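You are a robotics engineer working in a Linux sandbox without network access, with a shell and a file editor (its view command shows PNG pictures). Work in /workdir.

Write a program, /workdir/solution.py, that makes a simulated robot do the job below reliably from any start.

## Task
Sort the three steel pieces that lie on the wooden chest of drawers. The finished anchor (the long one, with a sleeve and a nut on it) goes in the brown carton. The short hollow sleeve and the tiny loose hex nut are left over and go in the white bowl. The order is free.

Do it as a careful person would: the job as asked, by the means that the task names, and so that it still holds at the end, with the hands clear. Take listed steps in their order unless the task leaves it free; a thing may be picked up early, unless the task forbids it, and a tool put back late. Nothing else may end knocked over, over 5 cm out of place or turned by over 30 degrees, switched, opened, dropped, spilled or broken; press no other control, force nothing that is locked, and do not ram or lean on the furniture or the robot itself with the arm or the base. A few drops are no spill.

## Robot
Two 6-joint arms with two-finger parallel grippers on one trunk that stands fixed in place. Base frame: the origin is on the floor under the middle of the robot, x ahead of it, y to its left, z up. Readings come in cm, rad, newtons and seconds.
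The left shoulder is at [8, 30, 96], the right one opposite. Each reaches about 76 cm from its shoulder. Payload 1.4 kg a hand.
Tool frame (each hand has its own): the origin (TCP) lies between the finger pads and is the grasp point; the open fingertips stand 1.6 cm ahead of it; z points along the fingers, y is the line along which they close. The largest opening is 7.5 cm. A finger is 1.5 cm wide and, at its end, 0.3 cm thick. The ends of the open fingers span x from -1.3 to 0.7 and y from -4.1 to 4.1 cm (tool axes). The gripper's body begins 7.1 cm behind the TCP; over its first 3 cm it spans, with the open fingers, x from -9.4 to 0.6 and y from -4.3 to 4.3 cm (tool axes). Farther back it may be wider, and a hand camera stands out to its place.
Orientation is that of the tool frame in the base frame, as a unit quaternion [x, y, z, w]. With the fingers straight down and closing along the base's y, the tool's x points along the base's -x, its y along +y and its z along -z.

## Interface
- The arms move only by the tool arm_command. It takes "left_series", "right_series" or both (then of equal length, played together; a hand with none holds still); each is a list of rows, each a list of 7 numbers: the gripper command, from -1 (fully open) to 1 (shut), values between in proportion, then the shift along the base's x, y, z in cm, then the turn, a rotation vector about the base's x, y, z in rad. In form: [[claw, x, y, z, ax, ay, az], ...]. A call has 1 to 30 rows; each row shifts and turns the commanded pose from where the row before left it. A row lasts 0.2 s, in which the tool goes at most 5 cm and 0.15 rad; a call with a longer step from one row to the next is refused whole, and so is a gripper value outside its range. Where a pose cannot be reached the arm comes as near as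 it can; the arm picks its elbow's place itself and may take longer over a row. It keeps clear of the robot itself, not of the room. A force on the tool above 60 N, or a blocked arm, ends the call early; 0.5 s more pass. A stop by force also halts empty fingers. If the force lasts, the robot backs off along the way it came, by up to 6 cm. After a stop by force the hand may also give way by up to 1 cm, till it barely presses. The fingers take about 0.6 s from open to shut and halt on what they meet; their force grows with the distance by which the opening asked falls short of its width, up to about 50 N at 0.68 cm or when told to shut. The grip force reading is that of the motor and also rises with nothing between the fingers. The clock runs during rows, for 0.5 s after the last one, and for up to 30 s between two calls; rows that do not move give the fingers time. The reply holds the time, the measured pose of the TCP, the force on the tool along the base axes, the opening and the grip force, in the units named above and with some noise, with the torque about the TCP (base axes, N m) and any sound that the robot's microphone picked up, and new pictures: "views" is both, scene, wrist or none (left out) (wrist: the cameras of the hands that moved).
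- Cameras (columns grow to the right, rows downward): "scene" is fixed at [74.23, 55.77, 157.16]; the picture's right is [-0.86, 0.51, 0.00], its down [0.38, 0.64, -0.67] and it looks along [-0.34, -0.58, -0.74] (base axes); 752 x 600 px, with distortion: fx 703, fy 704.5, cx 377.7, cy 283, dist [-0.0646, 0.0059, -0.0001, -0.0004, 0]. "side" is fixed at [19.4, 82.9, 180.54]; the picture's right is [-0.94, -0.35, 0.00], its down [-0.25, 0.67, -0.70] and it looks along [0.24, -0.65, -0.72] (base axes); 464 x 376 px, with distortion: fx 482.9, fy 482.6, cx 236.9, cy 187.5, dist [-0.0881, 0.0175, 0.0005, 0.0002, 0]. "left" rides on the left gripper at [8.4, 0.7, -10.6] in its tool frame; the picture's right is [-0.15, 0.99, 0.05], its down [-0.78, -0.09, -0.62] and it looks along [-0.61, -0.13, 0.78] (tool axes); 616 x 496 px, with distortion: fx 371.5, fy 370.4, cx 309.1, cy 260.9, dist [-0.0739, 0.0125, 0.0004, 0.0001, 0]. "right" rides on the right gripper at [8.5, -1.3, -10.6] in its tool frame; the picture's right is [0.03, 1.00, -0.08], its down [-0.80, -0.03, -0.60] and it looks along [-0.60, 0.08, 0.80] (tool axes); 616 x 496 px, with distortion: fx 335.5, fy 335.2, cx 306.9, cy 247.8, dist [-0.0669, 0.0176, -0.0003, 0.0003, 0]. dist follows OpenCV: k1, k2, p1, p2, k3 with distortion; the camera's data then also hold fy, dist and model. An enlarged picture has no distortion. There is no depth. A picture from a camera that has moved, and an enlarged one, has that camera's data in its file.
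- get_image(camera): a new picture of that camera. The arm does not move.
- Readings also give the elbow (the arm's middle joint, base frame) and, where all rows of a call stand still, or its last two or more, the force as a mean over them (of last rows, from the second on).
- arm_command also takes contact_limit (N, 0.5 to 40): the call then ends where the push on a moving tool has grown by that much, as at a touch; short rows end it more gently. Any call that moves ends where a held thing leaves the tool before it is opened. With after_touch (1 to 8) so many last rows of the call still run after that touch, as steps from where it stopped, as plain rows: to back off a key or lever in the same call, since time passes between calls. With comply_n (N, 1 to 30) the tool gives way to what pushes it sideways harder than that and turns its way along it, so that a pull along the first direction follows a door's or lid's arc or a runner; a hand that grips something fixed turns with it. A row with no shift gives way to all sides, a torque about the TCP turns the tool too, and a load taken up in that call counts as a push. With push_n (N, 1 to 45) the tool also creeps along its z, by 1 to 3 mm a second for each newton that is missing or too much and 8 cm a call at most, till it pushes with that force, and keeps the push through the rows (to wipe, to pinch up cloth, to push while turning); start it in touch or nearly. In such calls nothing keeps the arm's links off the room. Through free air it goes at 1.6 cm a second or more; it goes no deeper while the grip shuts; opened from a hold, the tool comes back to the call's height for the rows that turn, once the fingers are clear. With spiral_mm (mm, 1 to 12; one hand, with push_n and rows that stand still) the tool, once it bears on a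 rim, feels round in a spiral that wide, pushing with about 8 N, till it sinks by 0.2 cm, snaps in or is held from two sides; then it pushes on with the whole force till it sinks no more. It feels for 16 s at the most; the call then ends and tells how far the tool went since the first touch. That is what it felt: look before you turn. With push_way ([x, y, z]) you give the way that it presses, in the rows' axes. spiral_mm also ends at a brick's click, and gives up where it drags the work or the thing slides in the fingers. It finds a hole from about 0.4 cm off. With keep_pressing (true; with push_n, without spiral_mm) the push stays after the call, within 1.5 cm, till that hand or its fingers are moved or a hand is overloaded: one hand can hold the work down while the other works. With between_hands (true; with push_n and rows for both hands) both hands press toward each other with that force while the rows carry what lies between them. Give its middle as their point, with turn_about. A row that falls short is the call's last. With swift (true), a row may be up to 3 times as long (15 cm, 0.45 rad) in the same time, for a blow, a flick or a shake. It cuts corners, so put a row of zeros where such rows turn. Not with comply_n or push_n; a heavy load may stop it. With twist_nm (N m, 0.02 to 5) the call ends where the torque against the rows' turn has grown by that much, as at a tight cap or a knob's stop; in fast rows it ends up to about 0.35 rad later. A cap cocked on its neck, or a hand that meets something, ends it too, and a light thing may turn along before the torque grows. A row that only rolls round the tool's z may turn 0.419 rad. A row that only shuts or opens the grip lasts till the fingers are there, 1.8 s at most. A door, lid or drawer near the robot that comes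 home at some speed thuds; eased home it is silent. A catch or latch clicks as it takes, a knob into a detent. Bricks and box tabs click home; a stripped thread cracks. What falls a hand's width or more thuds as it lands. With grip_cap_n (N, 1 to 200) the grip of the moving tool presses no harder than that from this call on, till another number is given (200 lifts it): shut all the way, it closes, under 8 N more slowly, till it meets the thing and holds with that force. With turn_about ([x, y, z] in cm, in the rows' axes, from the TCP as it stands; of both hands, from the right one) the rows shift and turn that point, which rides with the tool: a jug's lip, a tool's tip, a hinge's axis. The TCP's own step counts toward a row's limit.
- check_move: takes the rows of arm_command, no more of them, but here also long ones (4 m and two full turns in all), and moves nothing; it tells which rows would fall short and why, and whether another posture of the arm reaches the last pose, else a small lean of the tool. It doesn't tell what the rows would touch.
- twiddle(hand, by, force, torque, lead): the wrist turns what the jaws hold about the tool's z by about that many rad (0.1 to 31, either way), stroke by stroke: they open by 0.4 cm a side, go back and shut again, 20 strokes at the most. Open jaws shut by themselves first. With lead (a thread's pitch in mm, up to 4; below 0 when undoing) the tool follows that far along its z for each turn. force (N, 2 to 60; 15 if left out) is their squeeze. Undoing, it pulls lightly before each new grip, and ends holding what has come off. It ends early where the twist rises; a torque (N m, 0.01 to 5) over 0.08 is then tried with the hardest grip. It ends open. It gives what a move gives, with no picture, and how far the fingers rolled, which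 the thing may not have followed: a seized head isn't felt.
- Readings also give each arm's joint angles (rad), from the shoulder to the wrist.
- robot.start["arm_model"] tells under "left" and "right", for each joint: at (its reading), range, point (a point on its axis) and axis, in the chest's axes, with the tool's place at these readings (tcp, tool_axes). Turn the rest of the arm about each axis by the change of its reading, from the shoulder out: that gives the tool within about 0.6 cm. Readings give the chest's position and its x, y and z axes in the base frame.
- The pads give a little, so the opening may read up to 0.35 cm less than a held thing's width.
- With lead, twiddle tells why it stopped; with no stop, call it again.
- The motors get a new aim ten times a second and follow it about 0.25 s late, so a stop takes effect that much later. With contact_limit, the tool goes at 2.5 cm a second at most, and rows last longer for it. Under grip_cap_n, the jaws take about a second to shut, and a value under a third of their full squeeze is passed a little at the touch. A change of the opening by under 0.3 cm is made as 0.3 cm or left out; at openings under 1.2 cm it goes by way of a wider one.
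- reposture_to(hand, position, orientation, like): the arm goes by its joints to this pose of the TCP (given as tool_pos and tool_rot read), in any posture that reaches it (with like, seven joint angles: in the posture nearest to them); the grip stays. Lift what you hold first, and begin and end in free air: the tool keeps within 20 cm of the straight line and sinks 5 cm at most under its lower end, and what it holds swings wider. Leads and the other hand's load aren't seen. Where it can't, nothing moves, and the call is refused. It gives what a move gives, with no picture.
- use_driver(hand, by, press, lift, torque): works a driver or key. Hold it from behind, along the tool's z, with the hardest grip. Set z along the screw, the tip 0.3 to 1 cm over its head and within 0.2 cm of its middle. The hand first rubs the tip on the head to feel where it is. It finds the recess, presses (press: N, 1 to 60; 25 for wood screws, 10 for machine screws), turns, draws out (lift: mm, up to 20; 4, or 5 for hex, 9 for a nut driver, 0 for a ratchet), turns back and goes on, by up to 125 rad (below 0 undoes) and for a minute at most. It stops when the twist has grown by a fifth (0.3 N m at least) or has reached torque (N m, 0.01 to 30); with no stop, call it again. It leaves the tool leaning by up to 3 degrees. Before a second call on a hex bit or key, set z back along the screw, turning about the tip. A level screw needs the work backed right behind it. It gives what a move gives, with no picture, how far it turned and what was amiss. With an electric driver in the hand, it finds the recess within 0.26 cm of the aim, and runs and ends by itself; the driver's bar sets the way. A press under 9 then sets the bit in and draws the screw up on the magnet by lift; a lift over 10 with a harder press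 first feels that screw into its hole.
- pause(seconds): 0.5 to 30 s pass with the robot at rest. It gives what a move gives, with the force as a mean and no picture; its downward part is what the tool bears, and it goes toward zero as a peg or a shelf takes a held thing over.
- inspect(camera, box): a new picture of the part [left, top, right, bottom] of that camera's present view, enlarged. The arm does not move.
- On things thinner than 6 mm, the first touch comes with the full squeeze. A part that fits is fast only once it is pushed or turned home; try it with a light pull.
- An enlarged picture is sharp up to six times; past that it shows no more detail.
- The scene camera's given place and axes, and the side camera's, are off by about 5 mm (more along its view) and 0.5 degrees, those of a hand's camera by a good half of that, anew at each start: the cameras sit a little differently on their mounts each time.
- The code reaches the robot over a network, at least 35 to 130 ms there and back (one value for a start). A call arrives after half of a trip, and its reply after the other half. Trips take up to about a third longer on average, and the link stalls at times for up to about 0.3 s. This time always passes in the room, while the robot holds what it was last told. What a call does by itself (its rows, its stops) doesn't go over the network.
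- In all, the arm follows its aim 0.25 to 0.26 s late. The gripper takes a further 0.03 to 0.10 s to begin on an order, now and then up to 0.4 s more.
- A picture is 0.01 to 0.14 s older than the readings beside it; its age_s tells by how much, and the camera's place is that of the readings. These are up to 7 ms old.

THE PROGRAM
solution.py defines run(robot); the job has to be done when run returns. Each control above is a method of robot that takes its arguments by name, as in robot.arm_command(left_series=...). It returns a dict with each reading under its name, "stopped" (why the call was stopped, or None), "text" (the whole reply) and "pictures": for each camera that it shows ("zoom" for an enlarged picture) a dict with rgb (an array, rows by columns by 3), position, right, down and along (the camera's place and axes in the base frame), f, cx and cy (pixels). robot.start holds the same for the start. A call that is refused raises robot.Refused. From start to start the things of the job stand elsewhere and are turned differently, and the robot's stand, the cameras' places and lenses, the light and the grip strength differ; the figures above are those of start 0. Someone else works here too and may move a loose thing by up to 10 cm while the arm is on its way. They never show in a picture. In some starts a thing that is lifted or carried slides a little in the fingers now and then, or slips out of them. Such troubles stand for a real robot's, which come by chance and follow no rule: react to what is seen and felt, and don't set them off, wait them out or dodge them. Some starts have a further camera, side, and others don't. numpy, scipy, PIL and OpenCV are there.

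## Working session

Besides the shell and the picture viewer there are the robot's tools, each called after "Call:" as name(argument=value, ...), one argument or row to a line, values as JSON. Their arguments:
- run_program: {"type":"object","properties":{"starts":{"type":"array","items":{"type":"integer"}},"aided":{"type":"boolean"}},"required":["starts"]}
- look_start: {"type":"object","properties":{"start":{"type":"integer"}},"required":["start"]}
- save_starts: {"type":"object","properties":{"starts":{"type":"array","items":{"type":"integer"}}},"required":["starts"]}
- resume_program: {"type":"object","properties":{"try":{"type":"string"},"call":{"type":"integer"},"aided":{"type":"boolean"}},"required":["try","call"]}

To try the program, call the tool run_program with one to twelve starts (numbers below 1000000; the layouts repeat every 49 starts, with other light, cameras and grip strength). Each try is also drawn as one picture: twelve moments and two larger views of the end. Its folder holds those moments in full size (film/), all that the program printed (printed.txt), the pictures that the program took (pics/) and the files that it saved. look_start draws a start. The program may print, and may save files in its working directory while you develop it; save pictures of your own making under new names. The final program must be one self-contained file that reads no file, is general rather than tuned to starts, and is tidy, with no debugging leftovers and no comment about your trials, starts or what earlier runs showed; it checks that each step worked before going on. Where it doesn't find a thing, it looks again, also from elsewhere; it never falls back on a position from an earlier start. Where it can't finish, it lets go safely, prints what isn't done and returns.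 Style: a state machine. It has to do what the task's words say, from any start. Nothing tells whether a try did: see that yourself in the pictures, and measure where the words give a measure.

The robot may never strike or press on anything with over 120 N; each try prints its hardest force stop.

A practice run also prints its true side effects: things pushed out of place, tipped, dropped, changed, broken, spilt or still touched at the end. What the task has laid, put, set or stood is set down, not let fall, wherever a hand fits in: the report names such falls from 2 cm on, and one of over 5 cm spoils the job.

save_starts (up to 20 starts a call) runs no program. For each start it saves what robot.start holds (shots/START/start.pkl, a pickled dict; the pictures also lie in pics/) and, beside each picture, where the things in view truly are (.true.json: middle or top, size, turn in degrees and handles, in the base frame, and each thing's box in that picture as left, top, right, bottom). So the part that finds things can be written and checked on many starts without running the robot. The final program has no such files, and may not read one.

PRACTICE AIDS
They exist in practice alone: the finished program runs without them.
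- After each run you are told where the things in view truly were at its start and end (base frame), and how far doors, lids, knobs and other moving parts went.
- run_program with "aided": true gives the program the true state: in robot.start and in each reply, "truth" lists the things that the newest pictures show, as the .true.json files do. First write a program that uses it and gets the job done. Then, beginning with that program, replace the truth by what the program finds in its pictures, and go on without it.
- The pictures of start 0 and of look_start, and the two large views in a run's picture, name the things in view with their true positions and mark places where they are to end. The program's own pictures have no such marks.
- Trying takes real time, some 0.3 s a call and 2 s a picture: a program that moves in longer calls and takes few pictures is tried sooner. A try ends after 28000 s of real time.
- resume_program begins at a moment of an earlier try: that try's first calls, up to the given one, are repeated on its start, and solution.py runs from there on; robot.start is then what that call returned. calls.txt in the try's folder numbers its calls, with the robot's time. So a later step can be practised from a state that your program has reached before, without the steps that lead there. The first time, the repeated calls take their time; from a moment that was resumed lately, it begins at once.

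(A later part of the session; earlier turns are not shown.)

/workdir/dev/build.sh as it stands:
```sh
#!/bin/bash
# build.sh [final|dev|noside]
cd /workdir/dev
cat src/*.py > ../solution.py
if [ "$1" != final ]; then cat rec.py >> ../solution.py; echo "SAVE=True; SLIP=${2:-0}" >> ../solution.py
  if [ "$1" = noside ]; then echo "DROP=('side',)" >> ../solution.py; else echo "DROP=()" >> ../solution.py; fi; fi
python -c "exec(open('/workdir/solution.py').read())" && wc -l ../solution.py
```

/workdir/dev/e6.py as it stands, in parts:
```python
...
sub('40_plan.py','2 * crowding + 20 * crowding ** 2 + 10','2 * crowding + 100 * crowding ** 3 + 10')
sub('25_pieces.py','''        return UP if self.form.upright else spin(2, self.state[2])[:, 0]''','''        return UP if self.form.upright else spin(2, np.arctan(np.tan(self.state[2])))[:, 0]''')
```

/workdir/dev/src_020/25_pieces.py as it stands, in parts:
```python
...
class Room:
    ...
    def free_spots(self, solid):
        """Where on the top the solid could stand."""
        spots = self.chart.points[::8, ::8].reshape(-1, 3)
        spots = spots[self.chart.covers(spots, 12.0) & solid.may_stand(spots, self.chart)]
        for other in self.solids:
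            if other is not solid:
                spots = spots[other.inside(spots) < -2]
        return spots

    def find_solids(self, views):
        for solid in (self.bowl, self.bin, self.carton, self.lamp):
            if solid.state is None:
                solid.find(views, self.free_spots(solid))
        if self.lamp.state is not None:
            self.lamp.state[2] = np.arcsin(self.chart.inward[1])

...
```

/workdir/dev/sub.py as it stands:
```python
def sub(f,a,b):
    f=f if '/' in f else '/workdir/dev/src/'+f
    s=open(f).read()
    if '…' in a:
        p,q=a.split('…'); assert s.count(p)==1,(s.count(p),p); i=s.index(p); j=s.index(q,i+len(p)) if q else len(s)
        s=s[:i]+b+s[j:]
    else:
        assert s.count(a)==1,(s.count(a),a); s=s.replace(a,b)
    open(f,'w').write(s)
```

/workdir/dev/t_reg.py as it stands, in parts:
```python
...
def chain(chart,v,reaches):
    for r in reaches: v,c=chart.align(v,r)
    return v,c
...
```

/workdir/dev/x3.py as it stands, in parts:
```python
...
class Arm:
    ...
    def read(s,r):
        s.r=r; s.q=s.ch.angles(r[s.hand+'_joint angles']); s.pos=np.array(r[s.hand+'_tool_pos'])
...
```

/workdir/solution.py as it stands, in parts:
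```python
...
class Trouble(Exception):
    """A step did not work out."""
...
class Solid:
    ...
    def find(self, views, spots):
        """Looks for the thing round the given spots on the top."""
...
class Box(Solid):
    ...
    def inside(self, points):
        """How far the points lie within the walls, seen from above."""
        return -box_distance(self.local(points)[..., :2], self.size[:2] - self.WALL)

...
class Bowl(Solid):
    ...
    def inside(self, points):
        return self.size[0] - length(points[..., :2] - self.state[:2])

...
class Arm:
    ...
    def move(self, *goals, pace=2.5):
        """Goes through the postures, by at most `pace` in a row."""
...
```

View /workdir/runs/020_start158/film.png

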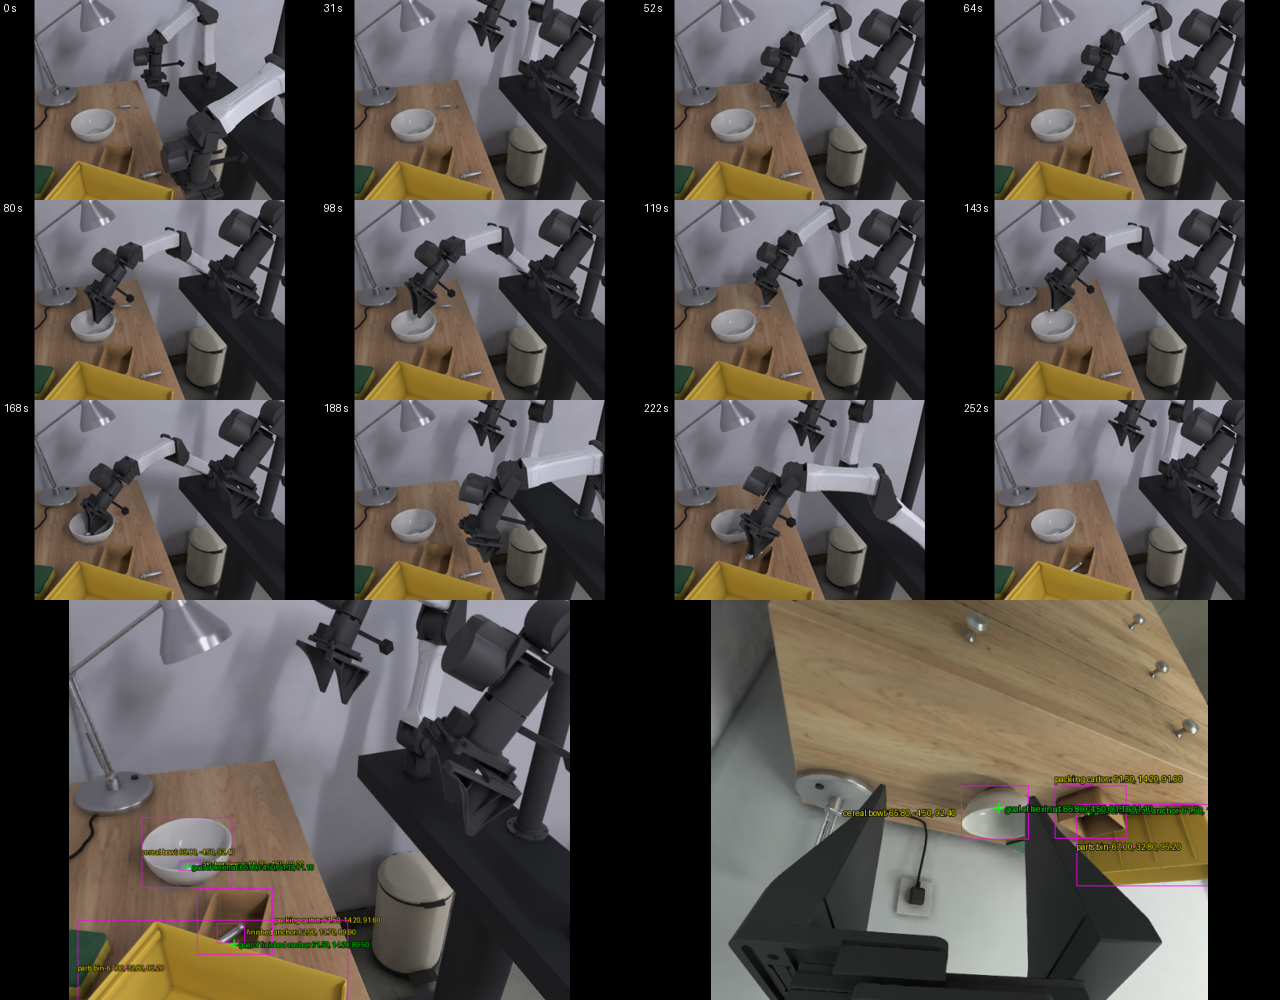

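```bash
cd /workdir/dev && cat peek.py && cat src/*.py peek.py > ../solution.py; grep -n arm_command ../runs/020_start158/calls.txt | tail -1
```

```text
def run(robot):
    for hand in ("left", "right"):
        robot.start["pictures"][hand] = robot.get_image(camera=hand)["pictures"][hand]
    left, arm = Arm(robot, "left"), Arm(robot, "right")
    left.move(left.station(PARKED))
    things = robot.get_image(camera="scene")["truth"]
    bowl = np.array([t["centre"] for t in things if "bowl" in t["name"]][0])
    x, y, _ = bowl - arm.chain.base
    for shoulder, elbow, roll in ((0.3, 0.65, 0), (0.45, 0.4, 0), (0.6, 0.25, 0)):
        arm.move(np.array([np.arctan2(y, x), shoulder, elbow, 1.7, 0, roll]))
        print([(t["name"], t["centre"]) for t in robot.get_image(camera="right")["truth"]
               if "nut" in t["name"] or "sleeve" in t["name"] or "bowl" in t["name"]])
167:167 248.3 s arm_command
```

Call:
resume_program(
  try="020_start158",
  call=167,
  aided=true,
)

```text
start 158: the program ran to its end; ended at 254 s after 10 calls; force stops 0; side effects: none; picture: runs/021_start158/film.png
truly, at the start (base frame, cm): finished anchor middle [52.7, 19.2, 89.5], turned -95.0 degrees; packing carton middle [61.9, 14.0, 91.6], turned 66.0 degrees; anchor sleeve middle [51.2, -19.9, 89.4], turned -95.0 degrees; cereal bowl middle [65.9, -4.6, 92.4], turned -3.0 degrees; hex nut middle [46.6, -18.4, 89.1], turned 51.0 degrees; parts bin middle [67.0, 32.8, 95.2], turned -129.0 degrees; top chest drawer middle [61.3, 1.8, 75.5], slid to 0.0 (shut 0.0, open 38.4); desk lamp switch middle [73.8, -40.5, 91.1], slid to -0.0 (shut 0.0, open 0.2); desk lamp middle [69.1, -33.0, 112.3], turned -115.0 degrees
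truly, at the end (base frame, cm): finished anchor middle [62.9, 13.7, 89.9], turned -59.0 degrees; packing carton middle [61.5, 14.2, 91.6], turned 65.0 degrees; anchor sleeve middle [66.3, -4.5, 90.2], turned 113.0 degrees; cereal bowl middle [65.8, -4.5, 92.4], turned -6.0 degrees; desk lamp middle [69.1, -33.0, 112.3], turned -115.0 degrees; top chest drawer middle [61.3, 1.8, 75.5], slid to 0.0 (shut 0.0, open 38.4); desk lamp plug middle [91.7, -15.4, 107.3], turned -95.0 degrees; desk lamp switch middle [73.8, -40.5, 91.1], slid to -0.0 (shut 0.0, open 0.2)
truly, parts that move: top chest drawer slides from 0 (shut) to 384 (open) mm: 0 at the start, 0 to 0 on the way, 0 at the end; desk lamp switch slides from 0 (shut) to 2 (open) mm: -0 at the start, -0 to -0 on the way, -0 at the end; second chest drawer slides from 0 (shut) to 384 (open) mm: 0 at the start, 0 to 0 on the way, 0 at the end
[('anchor sleeve', [66.3, -4.5, 90.2]), ('cereal bowl', [65.8, -4.5, 92.4])]
[('anchor sleeve', [66.3, -4.5, 90.2]), ('cereal bowl', [65.8, -4.5, 92.4])]
[('anchor sleeve', [66.3, -4.5, 90.2]), ('cereal bowl', [65.8, -4.5, 92.4])]
```

```bash
cd /workdir/dev && ./build.sh dev; ls ../runs/021_start158/pics ../runs/021_start158/film; cat grid.py; sed -n 1,60p ../runs/020_start158/trace.txt; cat bowlcrop.py
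```

```text
1550 ../solution.py
../runs/021_start158/film:
00_0s.png
01_31s.png
02_52s.png
03_69s.png
04_86s.png
05_104s.png
06_119s.png
07_143s.png
08_168s.png
09_198s.png
10_234s.png
11_254s.png

../runs/021_start158/pics:
199_left.json
199_left.png
200_right.json
200_right.png
202_scene.json
202_scene.png
204_right.json
204_right.png
206_right.json
206_right.png
208_right.json
208_right.png
import sys,cv2,numpy as np
def grid(ims,cols=3,w=620,labels=None,out='/workdir/dev/m.png'):
    o=[];h=int(w*0.8)
    for i,im in enumerate(ims):
        s=min(w/im.shape[1],h/im.shape[0]); im=cv2.resize(im,None,fx=s,fy=s,interpolation=cv2.INTER_AREA if s<1 else cv2.INTER_CUBIC)[:h,:w]
        if im.ndim==2: im=np.dstack([im]*3)
        c=np.zeros((h,w,3),np.uint8); c[:im.shape[0],:im.shape[1]]=im
        if labels: cv2.putText(c,str(labels[i]),(4,16),0,0.5,(0,0,255),1,cv2.LINE_AA)
        o.append(c)
    while len(o)%cols: o.append(o[0]*0)
    cv2.imwrite(out,np.vstack([np.hstack(o[i:i+cols]) for i in range(0,len(o),cols)]))
if __name__=='__main__':
    fs=sys.argv[3:]
    g=(255*(np.arange(256)/255)**0.7).astype(np.uint8)
    grid([g[cv2.imread(f)] for f in fs],int(sys.argv[1]),int(sys.argv[2]),[f.split('/')[-1] for f in fs])
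== STOW None call 1 t=0.0
== SURVEY None call 3 t=5.8
 eye right [ 0.08 -0.1   0.01]
 eye left [-0.27  0.51  0.11]
 [16] reg [0, 13, 207] 
 [16] reg [0, 32, 368] 
 [16] reg [9, 146, 148] 
 [16] reg [10, 159, 165] 
 [16] reg [203, 201, 196] 
 [16] cal right tip [ 25.25 -11.69 109.18] d [-0.24  1.08  0.44] rot [ 0.46 -0.91 -0.9 ]
 [16] reg [339, 339, 336] 
 [16] cal right tip [ 31.52 -22.91 111.05] d [0.02 0.11 0.09] rot [ 0.25 -0.36  0.23]
 [16] reg [96, 139, 137] 
 [16] cal left tip [ 25.75  12.1  108.63] d [ 0.21 -0.37 -0.02] rot [-1.93 -1.22  0.79]
 [16] reg [156, 156, 155] 
 [16] cal left tip [ 32.07  23.06 110.67] d [-0.17 -0.29  0.19] rot [-0.55  0.09 -0.23]
 [16] reg [434, 434, 435] 
 [16] reg [381, 383, 382] 
 h 89.59 front 43.75 [ 1.   -0.09] 
  bowl [65.23 -4.36 -0.02  0.98  0.    0.  ] [2.92] 
  bin [66.5  32.26  2.46  0.96  0.06 -0.01] [2.07] 
  carton [61.33 13.88  1.15  0.98  0.    0.  ] [2.6] 
  lamp [ 77.36 -37.12  -0.09   0.9    0.     0.  ] [2.05]
== CHOOSE None call 17 t=None
 [17] reg [237, 235, 238] 
 [17] cal left tip [ 31.89  23.06 111.  ] d [-0.18 -0.    0.32] rot [ 0.24 -0.    0.26]
 [18] reg [444, 444, 444] 
 [18] cal right tip [ 31.52 -22.9  111.02] d [ 0.01  0.02 -0.02] rot [ 0.02 -0.02  0.03]
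 seen anchor [52.37 19.12  3.16  0.99] 1.35 nut^ [ 46.24 -17.79   2.04   1.02] 3.55 sleeve [ 50.68 -19.35   3.03   1.01] 3.55
 plan Grasp right [ 0.14  0.44  0.    0.    4.01  0.6   0.   -0.66] 0.01
 plan SetDown right [ 0.13  0.94  0.59  0.42  0.78  0.04 -0.09 -0.1   0.1 ] 0.79 fall 0.59
== APPROACH nut call 21 t=None
 [22] reg [233, 232, 237] 
 [22] cal left tip [ 31.89  23.06 110.99] d [ 0.01  0.   -0.01] rot [-0.01 -0.01  0.  ]
 [23] reg [304, 304, 300] 
 [23] cal right tip [ 43.12 -18.49  96.65] d [-0.2  -0.3  -0.05] rot [-0.03  0.66 -0.15]
 seen anchor [52.43 19.01 -0.01  1.  ] 0.95 sleeve [ 50.69 -19.34   3.04   1.01] 3.49 nut^ [ 46.23 -17.79   2.86   1.03] 3.55
 plan Grasp right [ 0.14  0.44  0.    0.    4.01  0.6   0.   -0.66] 0.01
== DESCEND nut call 26 t=None
 [28] reg [212, 212, 210] 
 [28] cal right tip [ 46.01 -17.69  92.16] d [0.02 0.04 0.27] rot [ 0.   -0.2   0.13]
 seen nut^ [ 46.27 -17.76   2.88   1.03] 0.91
 feel False calls 29 37 tip [ 46.1  -17.77  89.35] goal [ 45.95 -17.8   88.79] lag [ -2.   6.  32. -32.  -0.   1.] w 4.03
 [38] reg [141, 141, 140] 
 [38] cal right tip [ 46.18 -17.64  89.52] d [0.08 0.13 0.17] rot [ 0.1  -0.22  0.14]
 seen nut^ [ 46.26 -17.75   2.9    1.02] 0.88
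 miss 0.15 [-0.    0.11  0.08]
== GRIP nut call 39 t=None
 opening 0 1.38 15.0
 plan SetDown right [ 0.08  0.96  0.5   0.43  0.79  0.04 -0.16 -0.05  0.09] 0.72 fall 0.5
== CARRY nut call 42 t=64.0
 [43] reg [246, 246, 244] 
 [43] cal left tip [ 31.9   23.08 111.  ] d [0.01 0.02 0.01] rot [-0.01  0.02 -0.01]
 [44] reg [0, 23, 23, 23, 28, 23, 27, 10, 4, 0, 22] FAILED
 plan SetDown right [ 0.08  0.96  0.5   0.43  0.79  0.04 -0.16 -0.05  0.09] 0.72 fall 0.5
== SET_DOWN nut call 47 t=None
 feel True calls 48 59 tip [65.47 -3.28 91.04] goal [65.17 -3.46 91.2 ] lag [ -1.  13. -22.  35.  -1.  -3.] w 1.38
 feel False calls 60 62 tip [65.36 -3.26 90.91] goal [65.17 -3.46 90.2 ] lag [-3. 16. -2. 37. -1. -4.] w 1.38
 opening 2.6 2.59 0.1
== WITHDRAW nut call 65 t=97.7
import sys,json,numpy as np
from PIL import Image
run=sys.argv[1]; p=np.array(eval(sys.argv[2])); ims=[]
for n in sys.argv[3:]:
    j=json.load(open(f'/workdir/runs/{run}/pics/{n}.json')); im=Image.open(f'/workdir/runs/{run}/pics/{n}.png')
    d=p-j['position']; z=d@j['along']; u=j['cx']+j['f']*(d@j['right'])/z; v=j['cy']+j['f']*(d@j['down'])/z; r=9*j['f']/z
    ims.append(im.crop((int(u-r),int(v-r),int(u+r),int(v+r))).resize((320,320),Image.BICUBIC))
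Image.fromarray(np.hstack([np.array(i.convert('RGB')) for i in ims])).save('/workdir/dev/m.png')
```

```bash
cd /workdir/dev && sed -n 60,140p ../runs/020_start158/trace.txt | grep -v ' cal \| reg '; ls ../runs/020_start158/pics | grep png | tr '\n' ' '; python bowlcrop.py 021_start158 "[65.8,-4.5,92]" 202_scene 204_right 206_right 208_right
```

```text
== WITHDRAW nut call 65 t=97.7
 opening 7.5 7.49 0.1
== CHOOSE nut call 67 t=103.8
 seen anchor [52.36 19.11  3.16  0.98] 1.40 sleeve [ 50.69 -19.36   3.04   1.01] 3.56
 plan Grasp right [-0.08  0.6   0.    0.    4.    0.6  -0.   -2.66] 0.04
 plan SetDown right [ 0.66 -0.65  0.58  0.33  0.79 -0.04 -0.06  0.04  0.13] 1.29 fall 0.93
== APPROACH sleeve call 71 t=None
 seen anchor [52.43 19.01  3.13  1.  ] 0.95 sleeve [ 50.68 -19.34   3.05   1.01] 3.48
 plan Grasp right [-0.08  0.6   0.    0.    4.    0.6  -0.   -2.66] 0.04
== DESCEND sleeve call 76 t=None
 seen sleeve [ 50.67 -19.33   3.06   1.01] 0.94
 feel False calls 79 86 tip [ 50.5  -19.28  89.62] goal [ 50.46 -19.31  88.79] lag [ -3.  20.   6. -13.  -6.  -3.] w 3.9
 seen sleeve [ 50.67 -19.31   3.06   1.01] 0.90
 miss 0.19 [ 0.   -0.02  0.1 ]
== GRIP sleeve call 88 t=None
 opening 0 1.09 16.9
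 plan SetDown right [ 0.68 -0.67  0.55  0.33  0.8  -0.04 -0.19 -0.05  0.07] 1.22 fall 0.91
== CARRY sleeve call 91 t=136.3
 plan SetDown right [ 0.7  -0.56  0.68  0.36  0.82 -0.03 -0.18  0.08  0.1 ] 1.52 fall 1.07
== SET_DOWN sleeve call 96 t=None
 feel True calls 98 107 tip [65.61 -4.82 91.14] goal [65.89 -4.95 91.39] lag [ -3. -10. -15.   9.  -6.   1.] w 1.09
 feel False calls 108 115 tip [65.95 -4.92 90.67] goal [65.89 -4.95 90.39] lag [  0.  16. -11.  33.   4.  -2.] w 1.09
 opening 2.6 2.59 0.0
== WITHDRAW sleeve call 118 t=173.1
 opening 7.5 7.49 0.0
== CHOOSE sleeve call 120 t=179.3
 seen anchor [52.36 19.11  3.16  0.98] 1.36
 plan Grasp left [ 0.    0.44 -0.    0.    4.    0.6  -0.   -1.78] 0.02
 plan SetDown left [ 0.93 -0.22  1.04  0.49  0.73 -0.03 -0.2   0.19  0.06] 3.87 fall 1.77
== APPROACH anchor call 124 t=None
 seen anchor [52.34 19.06  3.15  0.98] 1.33
 plan Grasp left [ 0.    0.44 -0.    0.    4.    0.6  -0.   -1.78] 0.02
== DESCEND anchor call 129 t=None
 seen anchor [52.6  18.98  3.12  0.98] 0.70
 feel False calls 132 140 tip [52.17 19.   89.48] goal [52.09 18.99 88.79] lag [  2.  14.  19. -17.  -6.  -6.] w 3.9
 seen
 miss 0.17 [-0.03  0.05  0.08]
== GRIP anchor call 142 t=None
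 opening 0 1.09 25.9
 plan SetDown left [ 1.14 -0.02  1.16  0.44  0.69 -0.16 -0.    0.21  0.11] 3.84 fall 1.77
== CARRY anchor call 145 t=212.7
 plan SetDown left [ 1.14 -0.02  1.16  0.44  0.69 -0.16 -0.    0.21  0.11] 3.84 fall 1.77
== SET_DOWN anchor call 150 t=None
 feel True calls 153 161 tip [62.4  13.76 91.62] goal [62.42 13.75 91.72] lag [  1.  15. -34.  16.   5. -10.] w 1.09
 feel True calls 162 163 tip [62.45 13.73 90.73] goal [62.42 13.75 90.72] lag [ 2. -0. -8.  1.  9. -7.] w 1.09
 opening 2.6 2.59 0.0
== WITHDRAW anchor call 166 t=243.1
 opening 7.5 7.49 0.1
== CHOOSE anchor call 168 t=248.3
000_left.png 000_right.png 000_scene.png 000_side.png 004_zoom.png 005_zoom.png 006_zoom.png 007_zoom.png 008_zoom.png 009_zoom.png 011_right.png 013_right.png 016_left.png 018_left.png 019_left.png 021_right.png 022_zoom.png 023_zoom.png 026_left.png 027_right.png 028_zoom.png 029_zoom.png 033_right.png 044_right.png 051_left.png 052_right.png 054_zoom.png 055_zoom.png 082_left.png 083_right.png 084_zoom.png 085_zoom.png 088_left.png 089_right.png 090_zoom.png 091_zoom.png 095_right.png 105_right.png 111_left.png 112_right.png 113_zoom.png 115_zoom.png 144_left.png 145_right.png 146_zoom.png 147_zoom.png 150_left.png 151_right.png 152_zoom.png 153_zoom.png 156_left.png 167_left.png 173_left.png 174_right.png 175_zoom.png 176_zoom.png 198_left.png 199_right.png 200_zoom.png 201_zoom.png 
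```

View /workdir/dev/m.png

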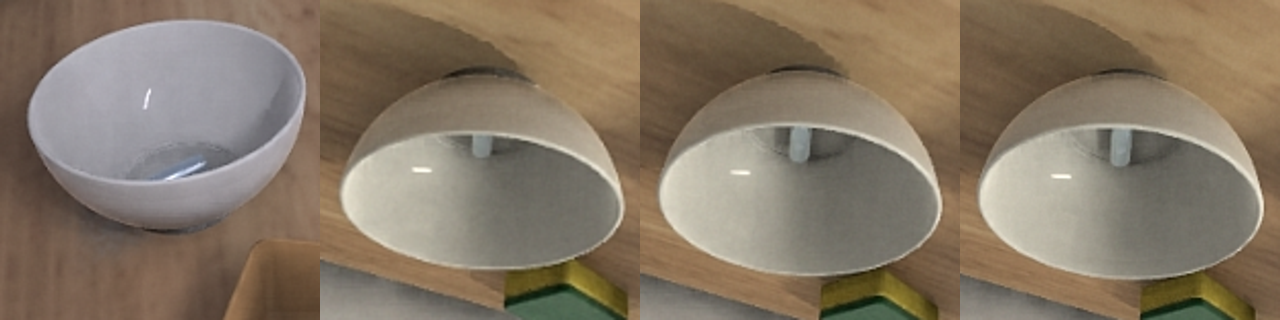

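```bash
cd /workdir/dev && python bowlcrop.py 020_start158 "[65.8,-4.5,92]" 084_zoom 085_zoom 147_zoom 201_zoom
```

```text
(no output)
```

View /workdir/dev/m.png

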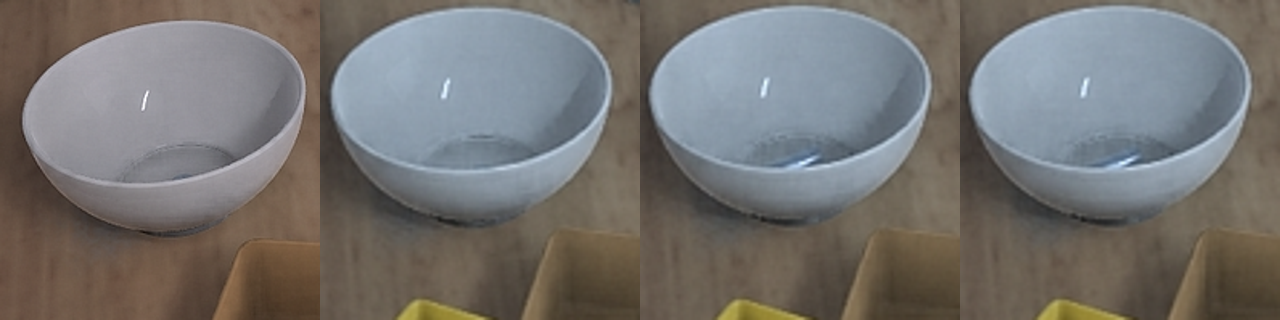

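```bash
cd /workdir/dev && python - <<'E'
s=open('peek.py').read()
s=s.replace('''    for shoulder, elbow, roll in ((0.3, 0.65, 0), (0.45, 0.4, 0), (0.6, 0.25, 0)):
        arm.move(np.array([np.arctan2(y, x), shoulder, elbow, 1.7, 0, roll]))
''','''    print(arm.chain.low, arm.chain.high)
    for shoulder, elbow, wrist, roll in ((0.3, 0.65, 1.7, 0), (0.6, 0.25, 1.7, 0), (0.6, 0.3, 1.7, -1.5), (0.6, 0.3, 1.4, -2.2), (0.6, 0.3, 1.3, -3.0)):
        arm.move(np.array([np.arctan2(y, x), shoulder, elbow, wrist, 0, roll]))
''')
open('peek.py','w').write(s)
E
cat src/*.py peek.py > ../solution.py
```

```text
(no output)
```

Call:
resume_program(
  try="020_start158",
  call=167,
  aided=true,
)

```text
start 158: the program ran to its end; ended at 261 s after 14 calls; force stops 0; side effects: desk lamp was pushed out of place; desk lamp is still touched; picture: runs/022_start158/film.png
truly, at the start (base frame, cm): finished anchor middle [52.7, 19.2, 89.5], turned -95.0 degrees; packing carton middle [61.9, 14.0, 91.6], turned 66.0 degrees; anchor sleeve middle [51.2, -19.9, 89.4], turned -95.0 degrees; cereal bowl middle [65.9, -4.6, 92.4], turned -3.0 degrees; hex nut middle [46.6, -18.4, 89.1], turned 51.0 degrees; parts bin middle [67.0, 32.8, 95.2], turned -129.0 degrees; top chest drawer middle [61.3, 1.8, 75.5], slid to 0.0 (shut 0.0, open 38.4); desk lamp switch middle [73.8, -40.5, 91.1], slid to -0.0 (shut 0.0, open 0.2); desk lamp middle [69.1, -33.0, 112.3], turned -115.0 degrees
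truly, at the end (base frame, cm): finished anchor middle [62.9, 13.7, 89.9], turned -59.0 degrees; packing carton middle [61.5, 14.2, 91.6], turned 65.0 degrees; anchor sleeve middle [66.3, -4.5, 90.2], turned 113.0 degrees; cereal bowl middle [65.8, -4.5, 92.4], turned -6.0 degrees; hex nut middle [64.2, -2.4, 90.0], turned 66.0 degrees; desk lamp middle [72.7, -30.6, 113.7], turned -126.0 degrees; desk lamp plug middle [91.7, -15.4, 107.3], turned -95.0 degrees; desk lamp cord middle [89.1, -18.2, 93.0]; desk lamp switch middle [74.2, -38.2, 92.1], slid to -0.0 (shut 0.0, open 0.2); top chest drawer middle [61.3, 1.8, 75.5], slid to 0.0 (shut 0.0, open 38.4); sponge middle [85.2, 12.4, 90.5]
truly, parts that move: top chest drawer slides from 0 (shut) to 384 (open) mm: 0 at the start, 0 to 0 on the way, 0 at the end; desk lamp switch slides from 0 (shut) to 2 (open) mm: -0 at the start, -0 to -0 on the way, -0 at the end
[-2.51314725 -1.46565284  0.2        -1.22552858 -1.46586314 -1.98951763] [2.94936275 1.98972716 2.74371792 1.70625142 1.46591686 1.98946237]
[('anchor sleeve', [66.3, -4.5, 90.2]), ('cereal bowl', [65.8, -4.5, 92.4])]
[('anchor sleeve', [66.3, -4.5, 90.2]), ('cereal bowl', [65.8, -4.5, 92.4])]
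[('anchor sleeve', [66.3, -4.5, 90.2]), ('cereal bowl', [65.8, -4.5, 92.4]), ('hex nut', [64.2, -2.4, 90.0])]
[('anchor sleeve', [66.3, -4.5, 90.2]), ('cereal bowl', [65.8, -4.5, 92.4]), ('hex nut', [64.2, -2.4, 90.0])]
[('anchor sleeve', [66.3, -4.5, 90.2]), ('cereal bowl', [65.8, -4.5, 92.4]), ('hex nut', [64.2, -2.4, 90.0])]
```

```bash
cd /workdir/dev && python - <<'E'
from sub import sub
sub('25_pieces.py','''                spots = spots[other.inside(spots) < -2]
        return spots''','''                spots = spots[other.inside(spots) < -2]
        if not len(spots):
            raise Trouble(f"the chart shows no place for the {solid.name}")
        return spots''')
sub('25_pieces.py','''            if solid.state is None:
                solid.find(views, self.free_spots(solid))''','''            solid.find(views, self.free_spots(solid))''')
s=open('peek.py').read()
s=s.replace(", (0.6, 0.3, 1.4, -2.2), (0.6, 0.3, 1.3, -3.0))",")").replace("    print(arm.chain.low, arm.chain.high)\n","")
open('peek.py','w').write(s)
E
./build.sh final; awk 'length>100{print FILENAME": "FNR}' ../solution.py; python -m pyflakes ../solution.py 2>&1 | head; md5sum ../solution.py; rm -f ../runs/019_*/log.pkl
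```

```text
1500 ../solution.py
python3.13: No module named pyflakes
150ad897f12f91f6767a7583a934571e  ../solution.py
```

Call:
run_program(
  starts=[159,160,161,162,163,164,165,166,167,168,169,170],
)

```text
start 159: the program ran to its end; ended at 274 s after 184 calls; force stops 0; side effects: none; picture: runs/023_start159/film.png
truly, at the start (base frame, cm): finished anchor middle [43.1, 13.7, 81.8], turned -87.0 degrees; packing carton middle [62.8, 12.1, 83.7], turned 9.0 degrees; anchor sleeve middle [47.1, -22.1, 81.7], turned -87.0 degrees; cereal bowl middle [55.8, -5.9, 84.6], turned 65.0 degrees; hex nut middle [41.2, -16.0, 81.4], turned 150.0 degrees; parts bin middle [51.3, 30.8, 87.1], turned -74.0 degrees; desk lamp middle [65.3, -31.6, 102.8], turned -107.0 degrees; desk lamp switch middle [70.5, -37.8, 83.2], slid to -0.0 (shut 0.0, open 0.2); top chest drawer middle [53.4, -0.9, 68.9], slid to 0.0 (shut 0.0, open 35.3); mug middle [75.3, 28.1, 85.5], turned -48.0 degrees
truly, at the end (base frame, cm): finished anchor middle [62.5, 10.9, 82.2], turned -99.0 degrees; packing carton middle [62.9, 11.6, 83.7], turned 9.0 degrees; anchor sleeve middle [56.1, -6.3, 82.5], turned -64.0 degrees; cereal bowl middle [55.8, -5.4, 84.6], turned 65.0 degrees; hex nut middle [55.1, -4.2, 82.2], turned 147.0 degrees; parts bin middle [51.3, 30.8, 87.1], turned -74.0 degrees; desk lamp middle [65.3, -31.6, 102.8], turned -107.0 degrees
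truly, parts that move: desk lamp switch slides from 0 (shut) to 2 (open) mm: -0 at the start, -0 to -0 on the way, -0 at the end; top chest drawer slides from 0 (shut) to 353 (open) mm: 0 at the start, 0 to 0 on the way, 0 at the end; second chest drawer slides from 0 (shut) to 353 (open) mm: 0 at the start, 0 to 0 on the way, 0 at the end
Done: the anchor is in the carton, the sleeve and the nut are in the bowl.

start 160: the program ran to its end; ended at 235 s after 164 calls; force stops 0; side effects: none; picture: runs/023_start160/film.png
truly, at the start (base frame, cm): finished anchor middle [45.0, 17.9, 89.8], turned -91.0 degrees; packing carton middle [57.3, 17.6, 91.8], turned -122.0 degrees; anchor sleeve middle [46.8, -21.7, 89.7], turned -91.0 degrees; cereal bowl middle [59.3, -5.4, 92.6], turned -176.0 degrees; hex nut middle [43.6, -14.4, 89.4], turned 115.0 degrees; parts bin middle [57.8, 37.6, 96.0], turned -91.0 degrees; top chest drawer middle [55.2, 1.1, 75.6], slid to 0.0 (shut 0.0, open 38.9); desk lamp middle [66.0, -33.4, 112.8], turned -111.0 degrees; desk lamp switch middle [71.3, -40.6, 91.4], slid to -0.0 (shut 0.0, open 0.2)
truly, at the end (base frame, cm): finished anchor middle [57.3, 17.6, 90.2], turned -47.0 degrees; packing carton middle [57.1, 17.8, 91.8], turned -122.0 degrees; anchor sleeve middle [60.3, -6.1, 90.5], turned -64.0 degrees; cereal bowl middle [59.8, -5.2, 92.6], turned -176.0 degrees; hex nut middle [59.4, -3.8, 90.2], turned 117.0 degrees; parts bin middle [57.8, 37.6, 96.0], turned -91.0 degrees; desk lamp middle [66.0, -33.4, 112.8], turned -111.0 degrees
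truly, parts that move: top chest drawer slides from 0 (shut) to 389 (open) mm: 0 at the start, 0 to 0 on the way, 0 at the end; desk lamp switch slides from 0 (shut) to 2 (open) mm: -0 at the start, -0 to -0 on the way, -0 at the end; second chest drawer slides from 0 (shut) to 389 (open) mm: 0 at the start, 0 to 0 on the way, 0 at the end
Done: the anchor is in the carton, the sleeve and the nut are in the bowl.

start 161: the program ran to its end; ended at 241 s after 169 calls; force stops 0; side effects: none; picture: runs/023_start161/film.png
truly, at the start (base frame, cm): finished anchor middle [47.7, 6.7, 83.1], turned -93.0 degrees; packing carton middle [61.2, 1.5, 85.0], turned -110.0 degrees; anchor sleeve middle [47.9, -29.4, 83.0], turned -93.0 degrees; cereal bowl middle [61.4, -17.1, 85.8], turned 93.0 degrees; hex nut middle [42.5, -22.5, 82.7], turned 36.0 degrees; parts bin middle [58.2, 24.6, 88.0], turned -92.0 degrees; top chest drawer middle [56.4, -8.9, 70.2], slid to 0.0 (shut 0.0, open 35.4); desk lamp middle [64.9, -40.7, 104.1], turned -113.0 degrees; desk lamp switch middle [69.5, -47.4, 84.5], slid to -0.0 (shut 0.0, open 0.2); mug middle [77.9, 23.0, 86.6], turned -112.0 degrees; sponge middle [73.0, 6.4, 84.0]; desk lamp cord middle [81.3, -26.7, 86.1]; second chest drawer middle [56.3, -8.9, 53.3], slid to 0.0 (shut 0.0, open 35.4)
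truly, at the end (base frame, cm): finished anchor middle [61.7, 2.2, 83.5], turned -45.0 degrees; packing carton middle [61.2, 1.4, 85.0], turned -110.0 degrees; anchor sleeve middle [61.7, -18.3, 83.8], turned -77.0 degrees; cereal bowl middle [61.4, -17.1, 85.8], turned 93.0 degrees; hex nut middle [61.2, -16.0, 83.5], turned 36.0 degrees; parts bin middle [58.2, 24.6, 88.0], turned -92.0 degrees
truly, parts that move: top chest drawer slides from 0 (shut) to 354 (open) mm: 0 at the start, 0 to 0 on the way, 0 at the end; desk lamp switch slides from 0 (shut) to 2 (open) mm: -0 at the start, -0 to -0 on the way, -0 at the end; second chest drawer slides from 0 (shut) to 354 (open) mm: 0 at the start, 0 to 0 on the way, 0 at the end
Done: the anchor is in the carton, the sleeve and the nut are in the bowl.

start 162: the program ran to its end; ended at 240 s after 164 calls; force stops 0; side effects: none; picture: runs/023_start162/film.png
truly, at the start (base frame, cm): finished anchor middle [47.0, 15.6, 92.1], turned -88.0 degrees; packing carton middle [61.3, 16.5, 94.2], turned 102.0 degrees; anchor sleeve middle [50.5, -25.1, 92.0], turned -88.0 degrees; cereal bowl middle [66.9, -5.1, 94.8], turned 162.0 degrees; hex nut middle [45.0, -18.2, 91.7], turned -66.0 degrees; parts bin middle [57.2, 37.1, 98.1], turned -94.0 degrees; top chest drawer middle [58.2, -1.2, 77.5], slid to 0.0 (shut 0.0, open 40.0)
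truly, at the end (base frame, cm): finished anchor middle [61.7, 16.7, 92.5], turned -121.0 degrees; packing carton middle [61.4, 16.5, 94.2], turned 102.0 degrees; anchor sleeve middle [67.4, -6.0, 92.8], turned -74.0 degrees; cereal bowl middle [67.1, -5.1, 94.8], turned 162.0 degrees; hex nut middle [67.1, -4.2, 92.5], turned -57.0 degrees; parts bin middle [57.2, 37.1, 98.1], turned -94.0 degrees
truly, parts that move: top chest drawer slides from 0 (shut) to 400 (open) mm: 0 at the start, 0 to 0 on the way, 0 at the end; desk lamp switch slides from 0 (shut) to 2 (open) mm: -0 at the start, -0 to -0 on the way, -0 at the end; second chest drawer slides from 0 (shut) to 400 (open) mm: 0 at the start, 0 to 0 on the way, 0 at the end
Done: the anchor is in the carton, the sleeve and the nut are in the bowl.

start 163: the program ran to its end; ended at 262 s after 186 calls; force stops 0; side effects: none; picture: runs/023_start163/film.png
truly, at the start (base frame, cm): finished anchor middle [44.6, 11.1, 89.9], turned -90.0 degrees; packing carton middle [56.2, -0.8, 91.9], turned -161.0 degrees; anchor sleeve middle [46.7, -28.3, 89.8], turned -90.0 degrees; cereal bowl middle [57.6, -16.0, 92.9], turned -84.0 degrees; hex nut middle [41.0, -23.1, 89.5], turned -121.0 degrees; parts bin middle [56.4, 29.9, 96.0], turned -96.0 degrees; top chest drawer middle [54.9, -5.5, 75.7], slid to 0.0 (shut 0.0, open 38.7); desk lamp middle [65.9, -39.7, 112.8], turned -110.0 degrees; desk lamp switch middle [71.3, -46.8, 91.4], slid to -0.0 (shut 0.0, open 0.2); sponge middle [72.0, 13.2, 90.9]
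truly, at the end (base frame, cm): finished anchor middle [56.6, -1.4, 90.3], turned -92.0 degrees; packing carton middle [56.4, -0.8, 91.9], turned -161.0 degrees; anchor sleeve middle [58.2, -17.4, 90.6], turned 105.0 degrees; cereal bowl middle [57.9, -16.3, 92.9], turned -83.0 degrees; hex nut middle [58.0, -15.6, 90.4], turned -111.0 degrees; parts bin middle [56.4, 29.9, 96.0], turned -96.0 degrees; desk lamp middle [65.9, -39.7, 112.8], turned -110.0 degrees
truly, parts that move: top chest drawer slides from 0 (shut) to 387 (open) mm: 0 at the start, 0 to 0 on the way, 0 at the end; desk lamp switch slides from 0 (shut) to 2 (open) mm: -0 at the start, -0 to -0 on the way, -0 at the end; second chest drawer slides from 0 (shut) to 387 (open) mm: 0 at the start, 0 to 0 on the way, 0 at the end
Done: the anchor is in the carton, the sleeve and the nut are in the bowl.

start 164: the program ran to its end; ended at 245 s after 163 calls; force stops 0; side effects: none; picture: runs/023_start164/film.png
truly, at the start (base frame, cm): finished anchor middle [45.8, 15.0, 89.2], turned -96.0 degrees; packing carton middle [59.2, 10.8, 91.3], turned -174.0 degrees; anchor sleeve middle [44.0, -24.1, 89.1], turned -96.0 degrees; cereal bowl middle [55.3, -8.4, 92.1], turned -23.0 degrees; hex nut middle [43.4, -14.0, 88.8], turned -24.0 degrees; parts bin middle [55.4, 32.4, 95.0], turned -81.0 degrees; top chest drawer middle [54.3, -2.4, 75.2], slid to 0.0 (shut 0.0, open 38.4); desk lamp middle [61.9, -37.3, 112.0], turned -116.0 degrees; desk lamp switch middle [66.4, -44.9, 90.8], slid to -0.0 (shut 0.0, open 0.2)
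truly, at the end (base frame, cm): finished anchor middle [59.3, 10.6, 89.6], turned -103.0 degrees; packing carton middle [59.3, 10.5, 91.3], turned -174.0 degrees; anchor sleeve middle [62.2, -9.0, 90.0], turned -63.0 degrees; cereal bowl middle [61.9, -7.9, 92.1], turned -22.0 degrees; hex nut middle [61.5, -6.8, 89.7], turned -31.0 degrees; parts bin middle [55.4, 32.4, 95.0], turned -81.0 degrees; desk lamp middle [61.9, -37.3, 112.0], turned -116.0 degrees
truly, parts that move: top chest drawer slides from 0 (shut) to 384 (open) mm: 0 at the start, 0 to 0 on the way, 0 at the end; desk lamp switch slides from 0 (shut) to 2 (open) mm: -0 at the start, -0 to -0 on the way, -0 at the end; second chest drawer slides from 0 (shut) to 384 (open) mm: 0 at the start, 0 to 0 on the way, 0 at the end
Done: the anchor is in the carton, the sleeve and the nut are in the bowl.

start 165: the program ran to its end; ended at 261 s after 180 calls; force stops 0; side effects: none; picture: runs/023_start165/film.png
truly, at the start (base frame, cm): finished anchor middle [48.9, 20.4, 94.0], turned -89.0 degrees; packing carton middle [68.9, 16.1, 96.2], turned 141.0 degrees; anchor sleeve middle [51.7, -20.5, 93.9], turned -89.0 degrees; cereal bowl middle [60.3, -4.8, 96.8], turned -64.0 degrees; hex nut middle [47.3, -14.5, 93.6], turned -98.0 degrees; parts bin middle [57.7, 39.2, 100.4], turned -108.0 degrees; top chest drawer middle [59.9, 3.3, 79.3], slid to 0.0 (shut 0.0, open 40.2)
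truly, at the end (base frame, cm): finished anchor middle [70.7, 16.5, 94.4], turned -129.0 degrees; packing carton middle [68.9, 16.1, 96.2], turned 141.0 degrees; anchor sleeve middle [60.9, -6.2, 94.7], turned -62.0 degrees; cereal bowl middle [60.3, -4.8, 96.8], turned -64.0 degrees; hex nut middle [60.0, -3.3, 94.4], turned -99.0 degrees; parts bin middle [57.7, 39.2, 100.4], turned -108.0 degrees
truly, parts that move: top chest drawer slides from 0 (shut) to 402 (open) mm: 0 at the start, 0 to 0 on the way, 0 at the end; desk lamp switch slides from 0 (shut) to 2 (open) mm: -0 at the start, -0 to -0 on the way, -0 at the end; second chest drawer slides from 0 (shut) to 402 (open) mm: 0 at the start, 0 to 0 on the way, 0 at the end
Done: the anchor is in the carton, the sleeve and the nut are in the bowl.

start 166: the program ran to its end; ended at 253 s after 169 calls; force stops 0; side effects: none; picture: runs/023_start166/film.png
truly, at the start (base frame, cm): finished anchor middle [51.8, 1.7, 79.5], turned -97.0 degrees; packing carton middle [66.8, -3.3, 81.3], turned -26.0 degrees; anchor sleeve middle [49.5, -33.2, 79.4], turned -97.0 degrees; cereal bowl middle [58.2, -17.6, 81.9], turned -164.0 degrees; hex nut middle [44.9, -27.8, 79.1], turned -146.0 degrees; parts bin middle [60.7, 18.0, 84.8], turned -95.0 degrees; top chest drawer middle [59.1, -14.0, 66.9], slid to 0.0 (shut 0.0, open 34.3); desk lamp middle [65.2, -45.3, 99.8], turned -117.0 degrees; desk lamp switch middle [69.2, -52.2, 80.9], slid to -0.0 (shut 0.0, open 0.2); desk lamp cord middle [82.1, -32.9, 82.4]
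truly, at the end (base frame, cm): finished anchor middle [66.7, -3.1, 79.8], turned -122.0 degrees; packing carton middle [66.8, -3.3, 81.3], turned -26.0 degrees; anchor sleeve middle [55.8, -24.5, 80.1], turned -83.0 degrees; cereal bowl middle [55.5, -23.0, 81.9], turned -165.0 degrees; hex nut middle [55.0, -21.5, 79.9], turned -147.0 degrees; parts bin middle [60.7, 18.0, 84.8], turned -95.0 degrees
truly, parts that move: top chest drawer slides from 0 (shut) to 343 (open) mm: 0 at the start, 0 to 0 on the way, 0 at the end; desk lamp switch slides from 0 (shut) to 2 (open) mm: -0 at the start, -0 to -0 on the way, -0 at the end; second chest drawer slides from 0 (shut) to 343 (open) mm: 0 at the start, 0 to 0 on the way, 0 at the end
Done: the anchor is in the carton, the sleeve and the nut are in the bowl.

start 167: the program ran to its end; ended at 243 s after 161 calls; force stops 0; side effects: none; picture: runs/023_start167/film.png
truly, at the start (base frame, cm): finished anchor middle [50.9, 14.8, 82.8], turned -83.0 degrees; packing carton middle [66.8, 17.3, 84.7], turned -98.0 degrees; anchor sleeve middle [57.0, -21.3, 82.7], turned -83.0 degrees; cereal bowl middle [60.9, -7.1, 85.5], turned 82.0 degrees; hex nut middle [48.8, -11.8, 82.5], turned 18.0 degrees; parts bin middle [57.8, 31.9, 87.9], turned -71.0 degrees; desk lamp middle [76.0, -29.8, 104.1], turned -103.0 degrees; top chest drawer middle [62.1, 0.6, 69.7], slid to 0.0 (shut 0.0, open 35.9); desk lamp switch middle [81.7, -35.8, 84.3], slid to -0.0 (shut 0.0, open 0.2)
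truly, at the end (base frame, cm): finished anchor middle [67.3, 17.2, 83.2], turned -43.0 degrees; packing carton middle [66.8, 17.3, 84.7], turned -98.0 degrees; anchor sleeve middle [62.1, -8.2, 83.5], turned -64.0 degrees; cereal bowl middle [61.4, -6.8, 85.5], turned 82.0 degrees; hex nut middle [60.9, -5.5, 83.3], turned 27.0 degrees; parts bin middle [57.8, 31.9, 87.9], turned -71.0 degrees
truly, parts that move: top chest drawer slides from 0 (shut) to 359 (open) mm: 0 at the start, 0 to 0 on the way, 0 at the end; desk lamp switch slides from 0 (shut) to 2 (open) mm: -0 at the start, -0 to -0 on the way, -0 at the end; second chest drawer slides from 0 (shut) to 359 (open) mm: 0 at the start, 0 to 0 on the way, 0 at the end
Done: the anchor is in the carton, the sleeve and the nut are in the bowl.

start 168: the program ran to its end; ended at 229 s after 161 calls; force stops 0; side effects: none; picture: runs/023_start168/film.png
truly, at the start (base frame, cm): finished anchor middle [44.5, 7.9, 81.4], turned -95.0 degrees; packing carton middle [57.5, 7.6, 83.4], turned -35.0 degrees; anchor sleeve middle [43.3, -28.0, 81.3], turned -95.0 degrees; cereal bowl middle [54.4, -11.5, 83.8], turned 149.0 degrees; hex nut middle [39.8, -22.1, 81.1], turned 78.0 degrees; parts bin middle [57.4, 24.7, 87.1], turned -95.0 degrees; desk lamp middle [59.9, -39.9, 102.3], turned -115.0 degrees; top chest drawer middle [52.5, -8.0, 68.6], slid to 0.0 (shut 0.0, open 35.2); mug middle [76.0, 19.3, 85.2], turned -49.0 degrees; desk lamp switch middle [64.2, -46.8, 82.9], slid to -0.0 (shut 0.0, open 0.2); sponge middle [76.6, 7.6, 82.3]
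truly, at the end (base frame, cm): finished anchor middle [57.7, 8.0, 81.8], turned -116.0 degrees; packing carton middle [57.6, 7.7, 83.4], turned -35.0 degrees; anchor sleeve middle [55.6, -12.5, 82.1], turned -71.0 degrees; cereal bowl middle [55.0, -11.3, 83.8], turned 149.0 degrees; hex nut middle [54.6, -10.2, 81.8], turned 80.0 degrees; parts bin middle [57.4, 24.7, 87.1], turned -95.0 degrees; desk lamp middle [59.9, -39.9, 102.3], turned -115.0 degrees
truly, parts that move: top chest drawer slides from 0 (shut) to 352 (open) mm: 0 at the start, 0 to 0 on the way, 0 at the end; desk lamp switch slides from 0 (shut) to 2 (open) mm: -0 at the start, -0 to -0 on the way, -0 at the end; second chest drawer slides from 0 (shut) to 352 (open) mm: 0 at the start, 0 to 0 on the way, 0 at the end
Done: the anchor is in the carton, the sleeve and the nut are in the bowl.

start 169: the program ran to its end; ended at 252 s after 168 calls; force stops 0; side effects: none; picture: runs/023_start169/film.png
truly, at the start (base frame, cm): finished anchor middle [49.7, 23.0, 92.5], turned -84.0 degrees; packing carton middle [66.5, 25.2, 94.7], turned 98.0 degrees; anchor sleeve middle [56.1, -17.0, 92.4], turned -84.0 degrees; cereal bowl middle [65.1, 0.3, 95.3], turned -142.0 degrees; hex nut middle [47.1, -14.6, 92.2], turned -33.0 degrees; parts bin middle [57.1, 43.9, 98.2], turned -95.0 degrees; top chest drawer middle [62.0, 7.2, 78.0], slid to 0.0 (shut 0.0, open 39.7); desk lamp switch middle [83.2, -33.3, 94.2], slid to -0.0 (shut 0.0, open 0.2); desk lamp middle [77.0, -26.6, 116.1], turned -104.0 degrees
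truly, at the end (base frame, cm): finished anchor middle [66.8, 25.1, 93.0], turned -102.0 degrees; packing carton middle [66.4, 25.7, 94.7], turned 95.0 degrees; anchor sleeve middle [65.0, -0.5, 93.3], turned -70.0 degrees; cereal bowl middle [65.0, 0.1, 95.3], turned -140.0 degrees; hex nut middle [65.6, 1.3, 93.0], turned -21.0 degrees; parts bin middle [57.1, 43.9, 98.2], turned -95.0 degrees
truly, parts that move: top chest drawer slides from 0 (shut) to 397 (open) mm: 0 at the start, 0 to 0 on the way, 0 at the end; desk lamp switch slides from 0 (shut) to 2 (open) mm: -0 at the start, -0 to -0 on the way, -0 at the end; second chest drawer slides from 0 (shut) to 397 (open) mm: 0 at the start, 0 to 0 on the way, 0 at the end
Done: the anchor is in the carton, the sleeve and the nut are in the bowl.

start 170: the program ran to its end; ended at 243 s after 168 calls; force stops 0; side effects: none; picture: runs/023_start170/film.png
truly, at the start (base frame, cm): finished anchor middle [43.1, 19.1, 82.2], turned -88.0 degrees; packing carton middle [56.7, 12.3, 84.0], turned 4.0 degrees; anchor sleeve middle [46.4, -16.8, 82.1], turned -88.0 degrees; cereal bowl middle [56.2, -5.2, 84.9], turned -77.0 degrees; hex nut middle [45.4, -11.9, 81.8], turned -14.0 degrees; parts bin middle [49.9, 34.2, 87.9], turned -92.0 degrees; desk lamp middle [64.3, -26.5, 103.1], turned -108.0 degrees; desk lamp switch middle [69.5, -32.8, 83.6], slid to -0.0 (shut 0.0, open 0.2); top chest drawer middle [53.0, 4.3, 69.3], slid to 0.0 (shut 0.0, open 35.3); mug middle [74.2, 40.9, 85.7], turned -70.0 degrees; sponge middle [75.3, 17.7, 83.1]; desk lamp cord middle [79.4, -11.2, 85.2]
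truly, at the end (base frame, cm): finished anchor middle [56.6, 12.0, 82.5], turned -104.0 degrees; packing carton middle [56.7, 12.3, 84.0], turned 4.0 degrees; anchor sleeve middle [56.6, -6.7, 82.9], turned -66.0 degrees; cereal bowl middle [56.5, -5.2, 84.9], turned -77.0 degrees; hex nut middle [55.2, -4.6, 82.6], turned -34.0 degrees; parts bin middle [49.9, 34.2, 87.9], turned -92.0 degrees; desk lamp middle [64.3, -26.5, 103.1], turned -108.0 degrees
truly, parts that move: desk lamp switch slides from 0 (shut) to 2 (open) mm: -0 at the start, -0 to -0 on the way, -0 at the end; top chest drawer slides from 0 (shut) to 353 (open) mm: 0 at the start, 0 to 0 on the way, 0 at the end; second chest drawer slides from 0 (shut) to 353 (open) mm: 0 at the start, 0 to 0 on the way, 0 at the end
Done: the anchor is in the carton, the sleeve and the nut are in the bowl.
```

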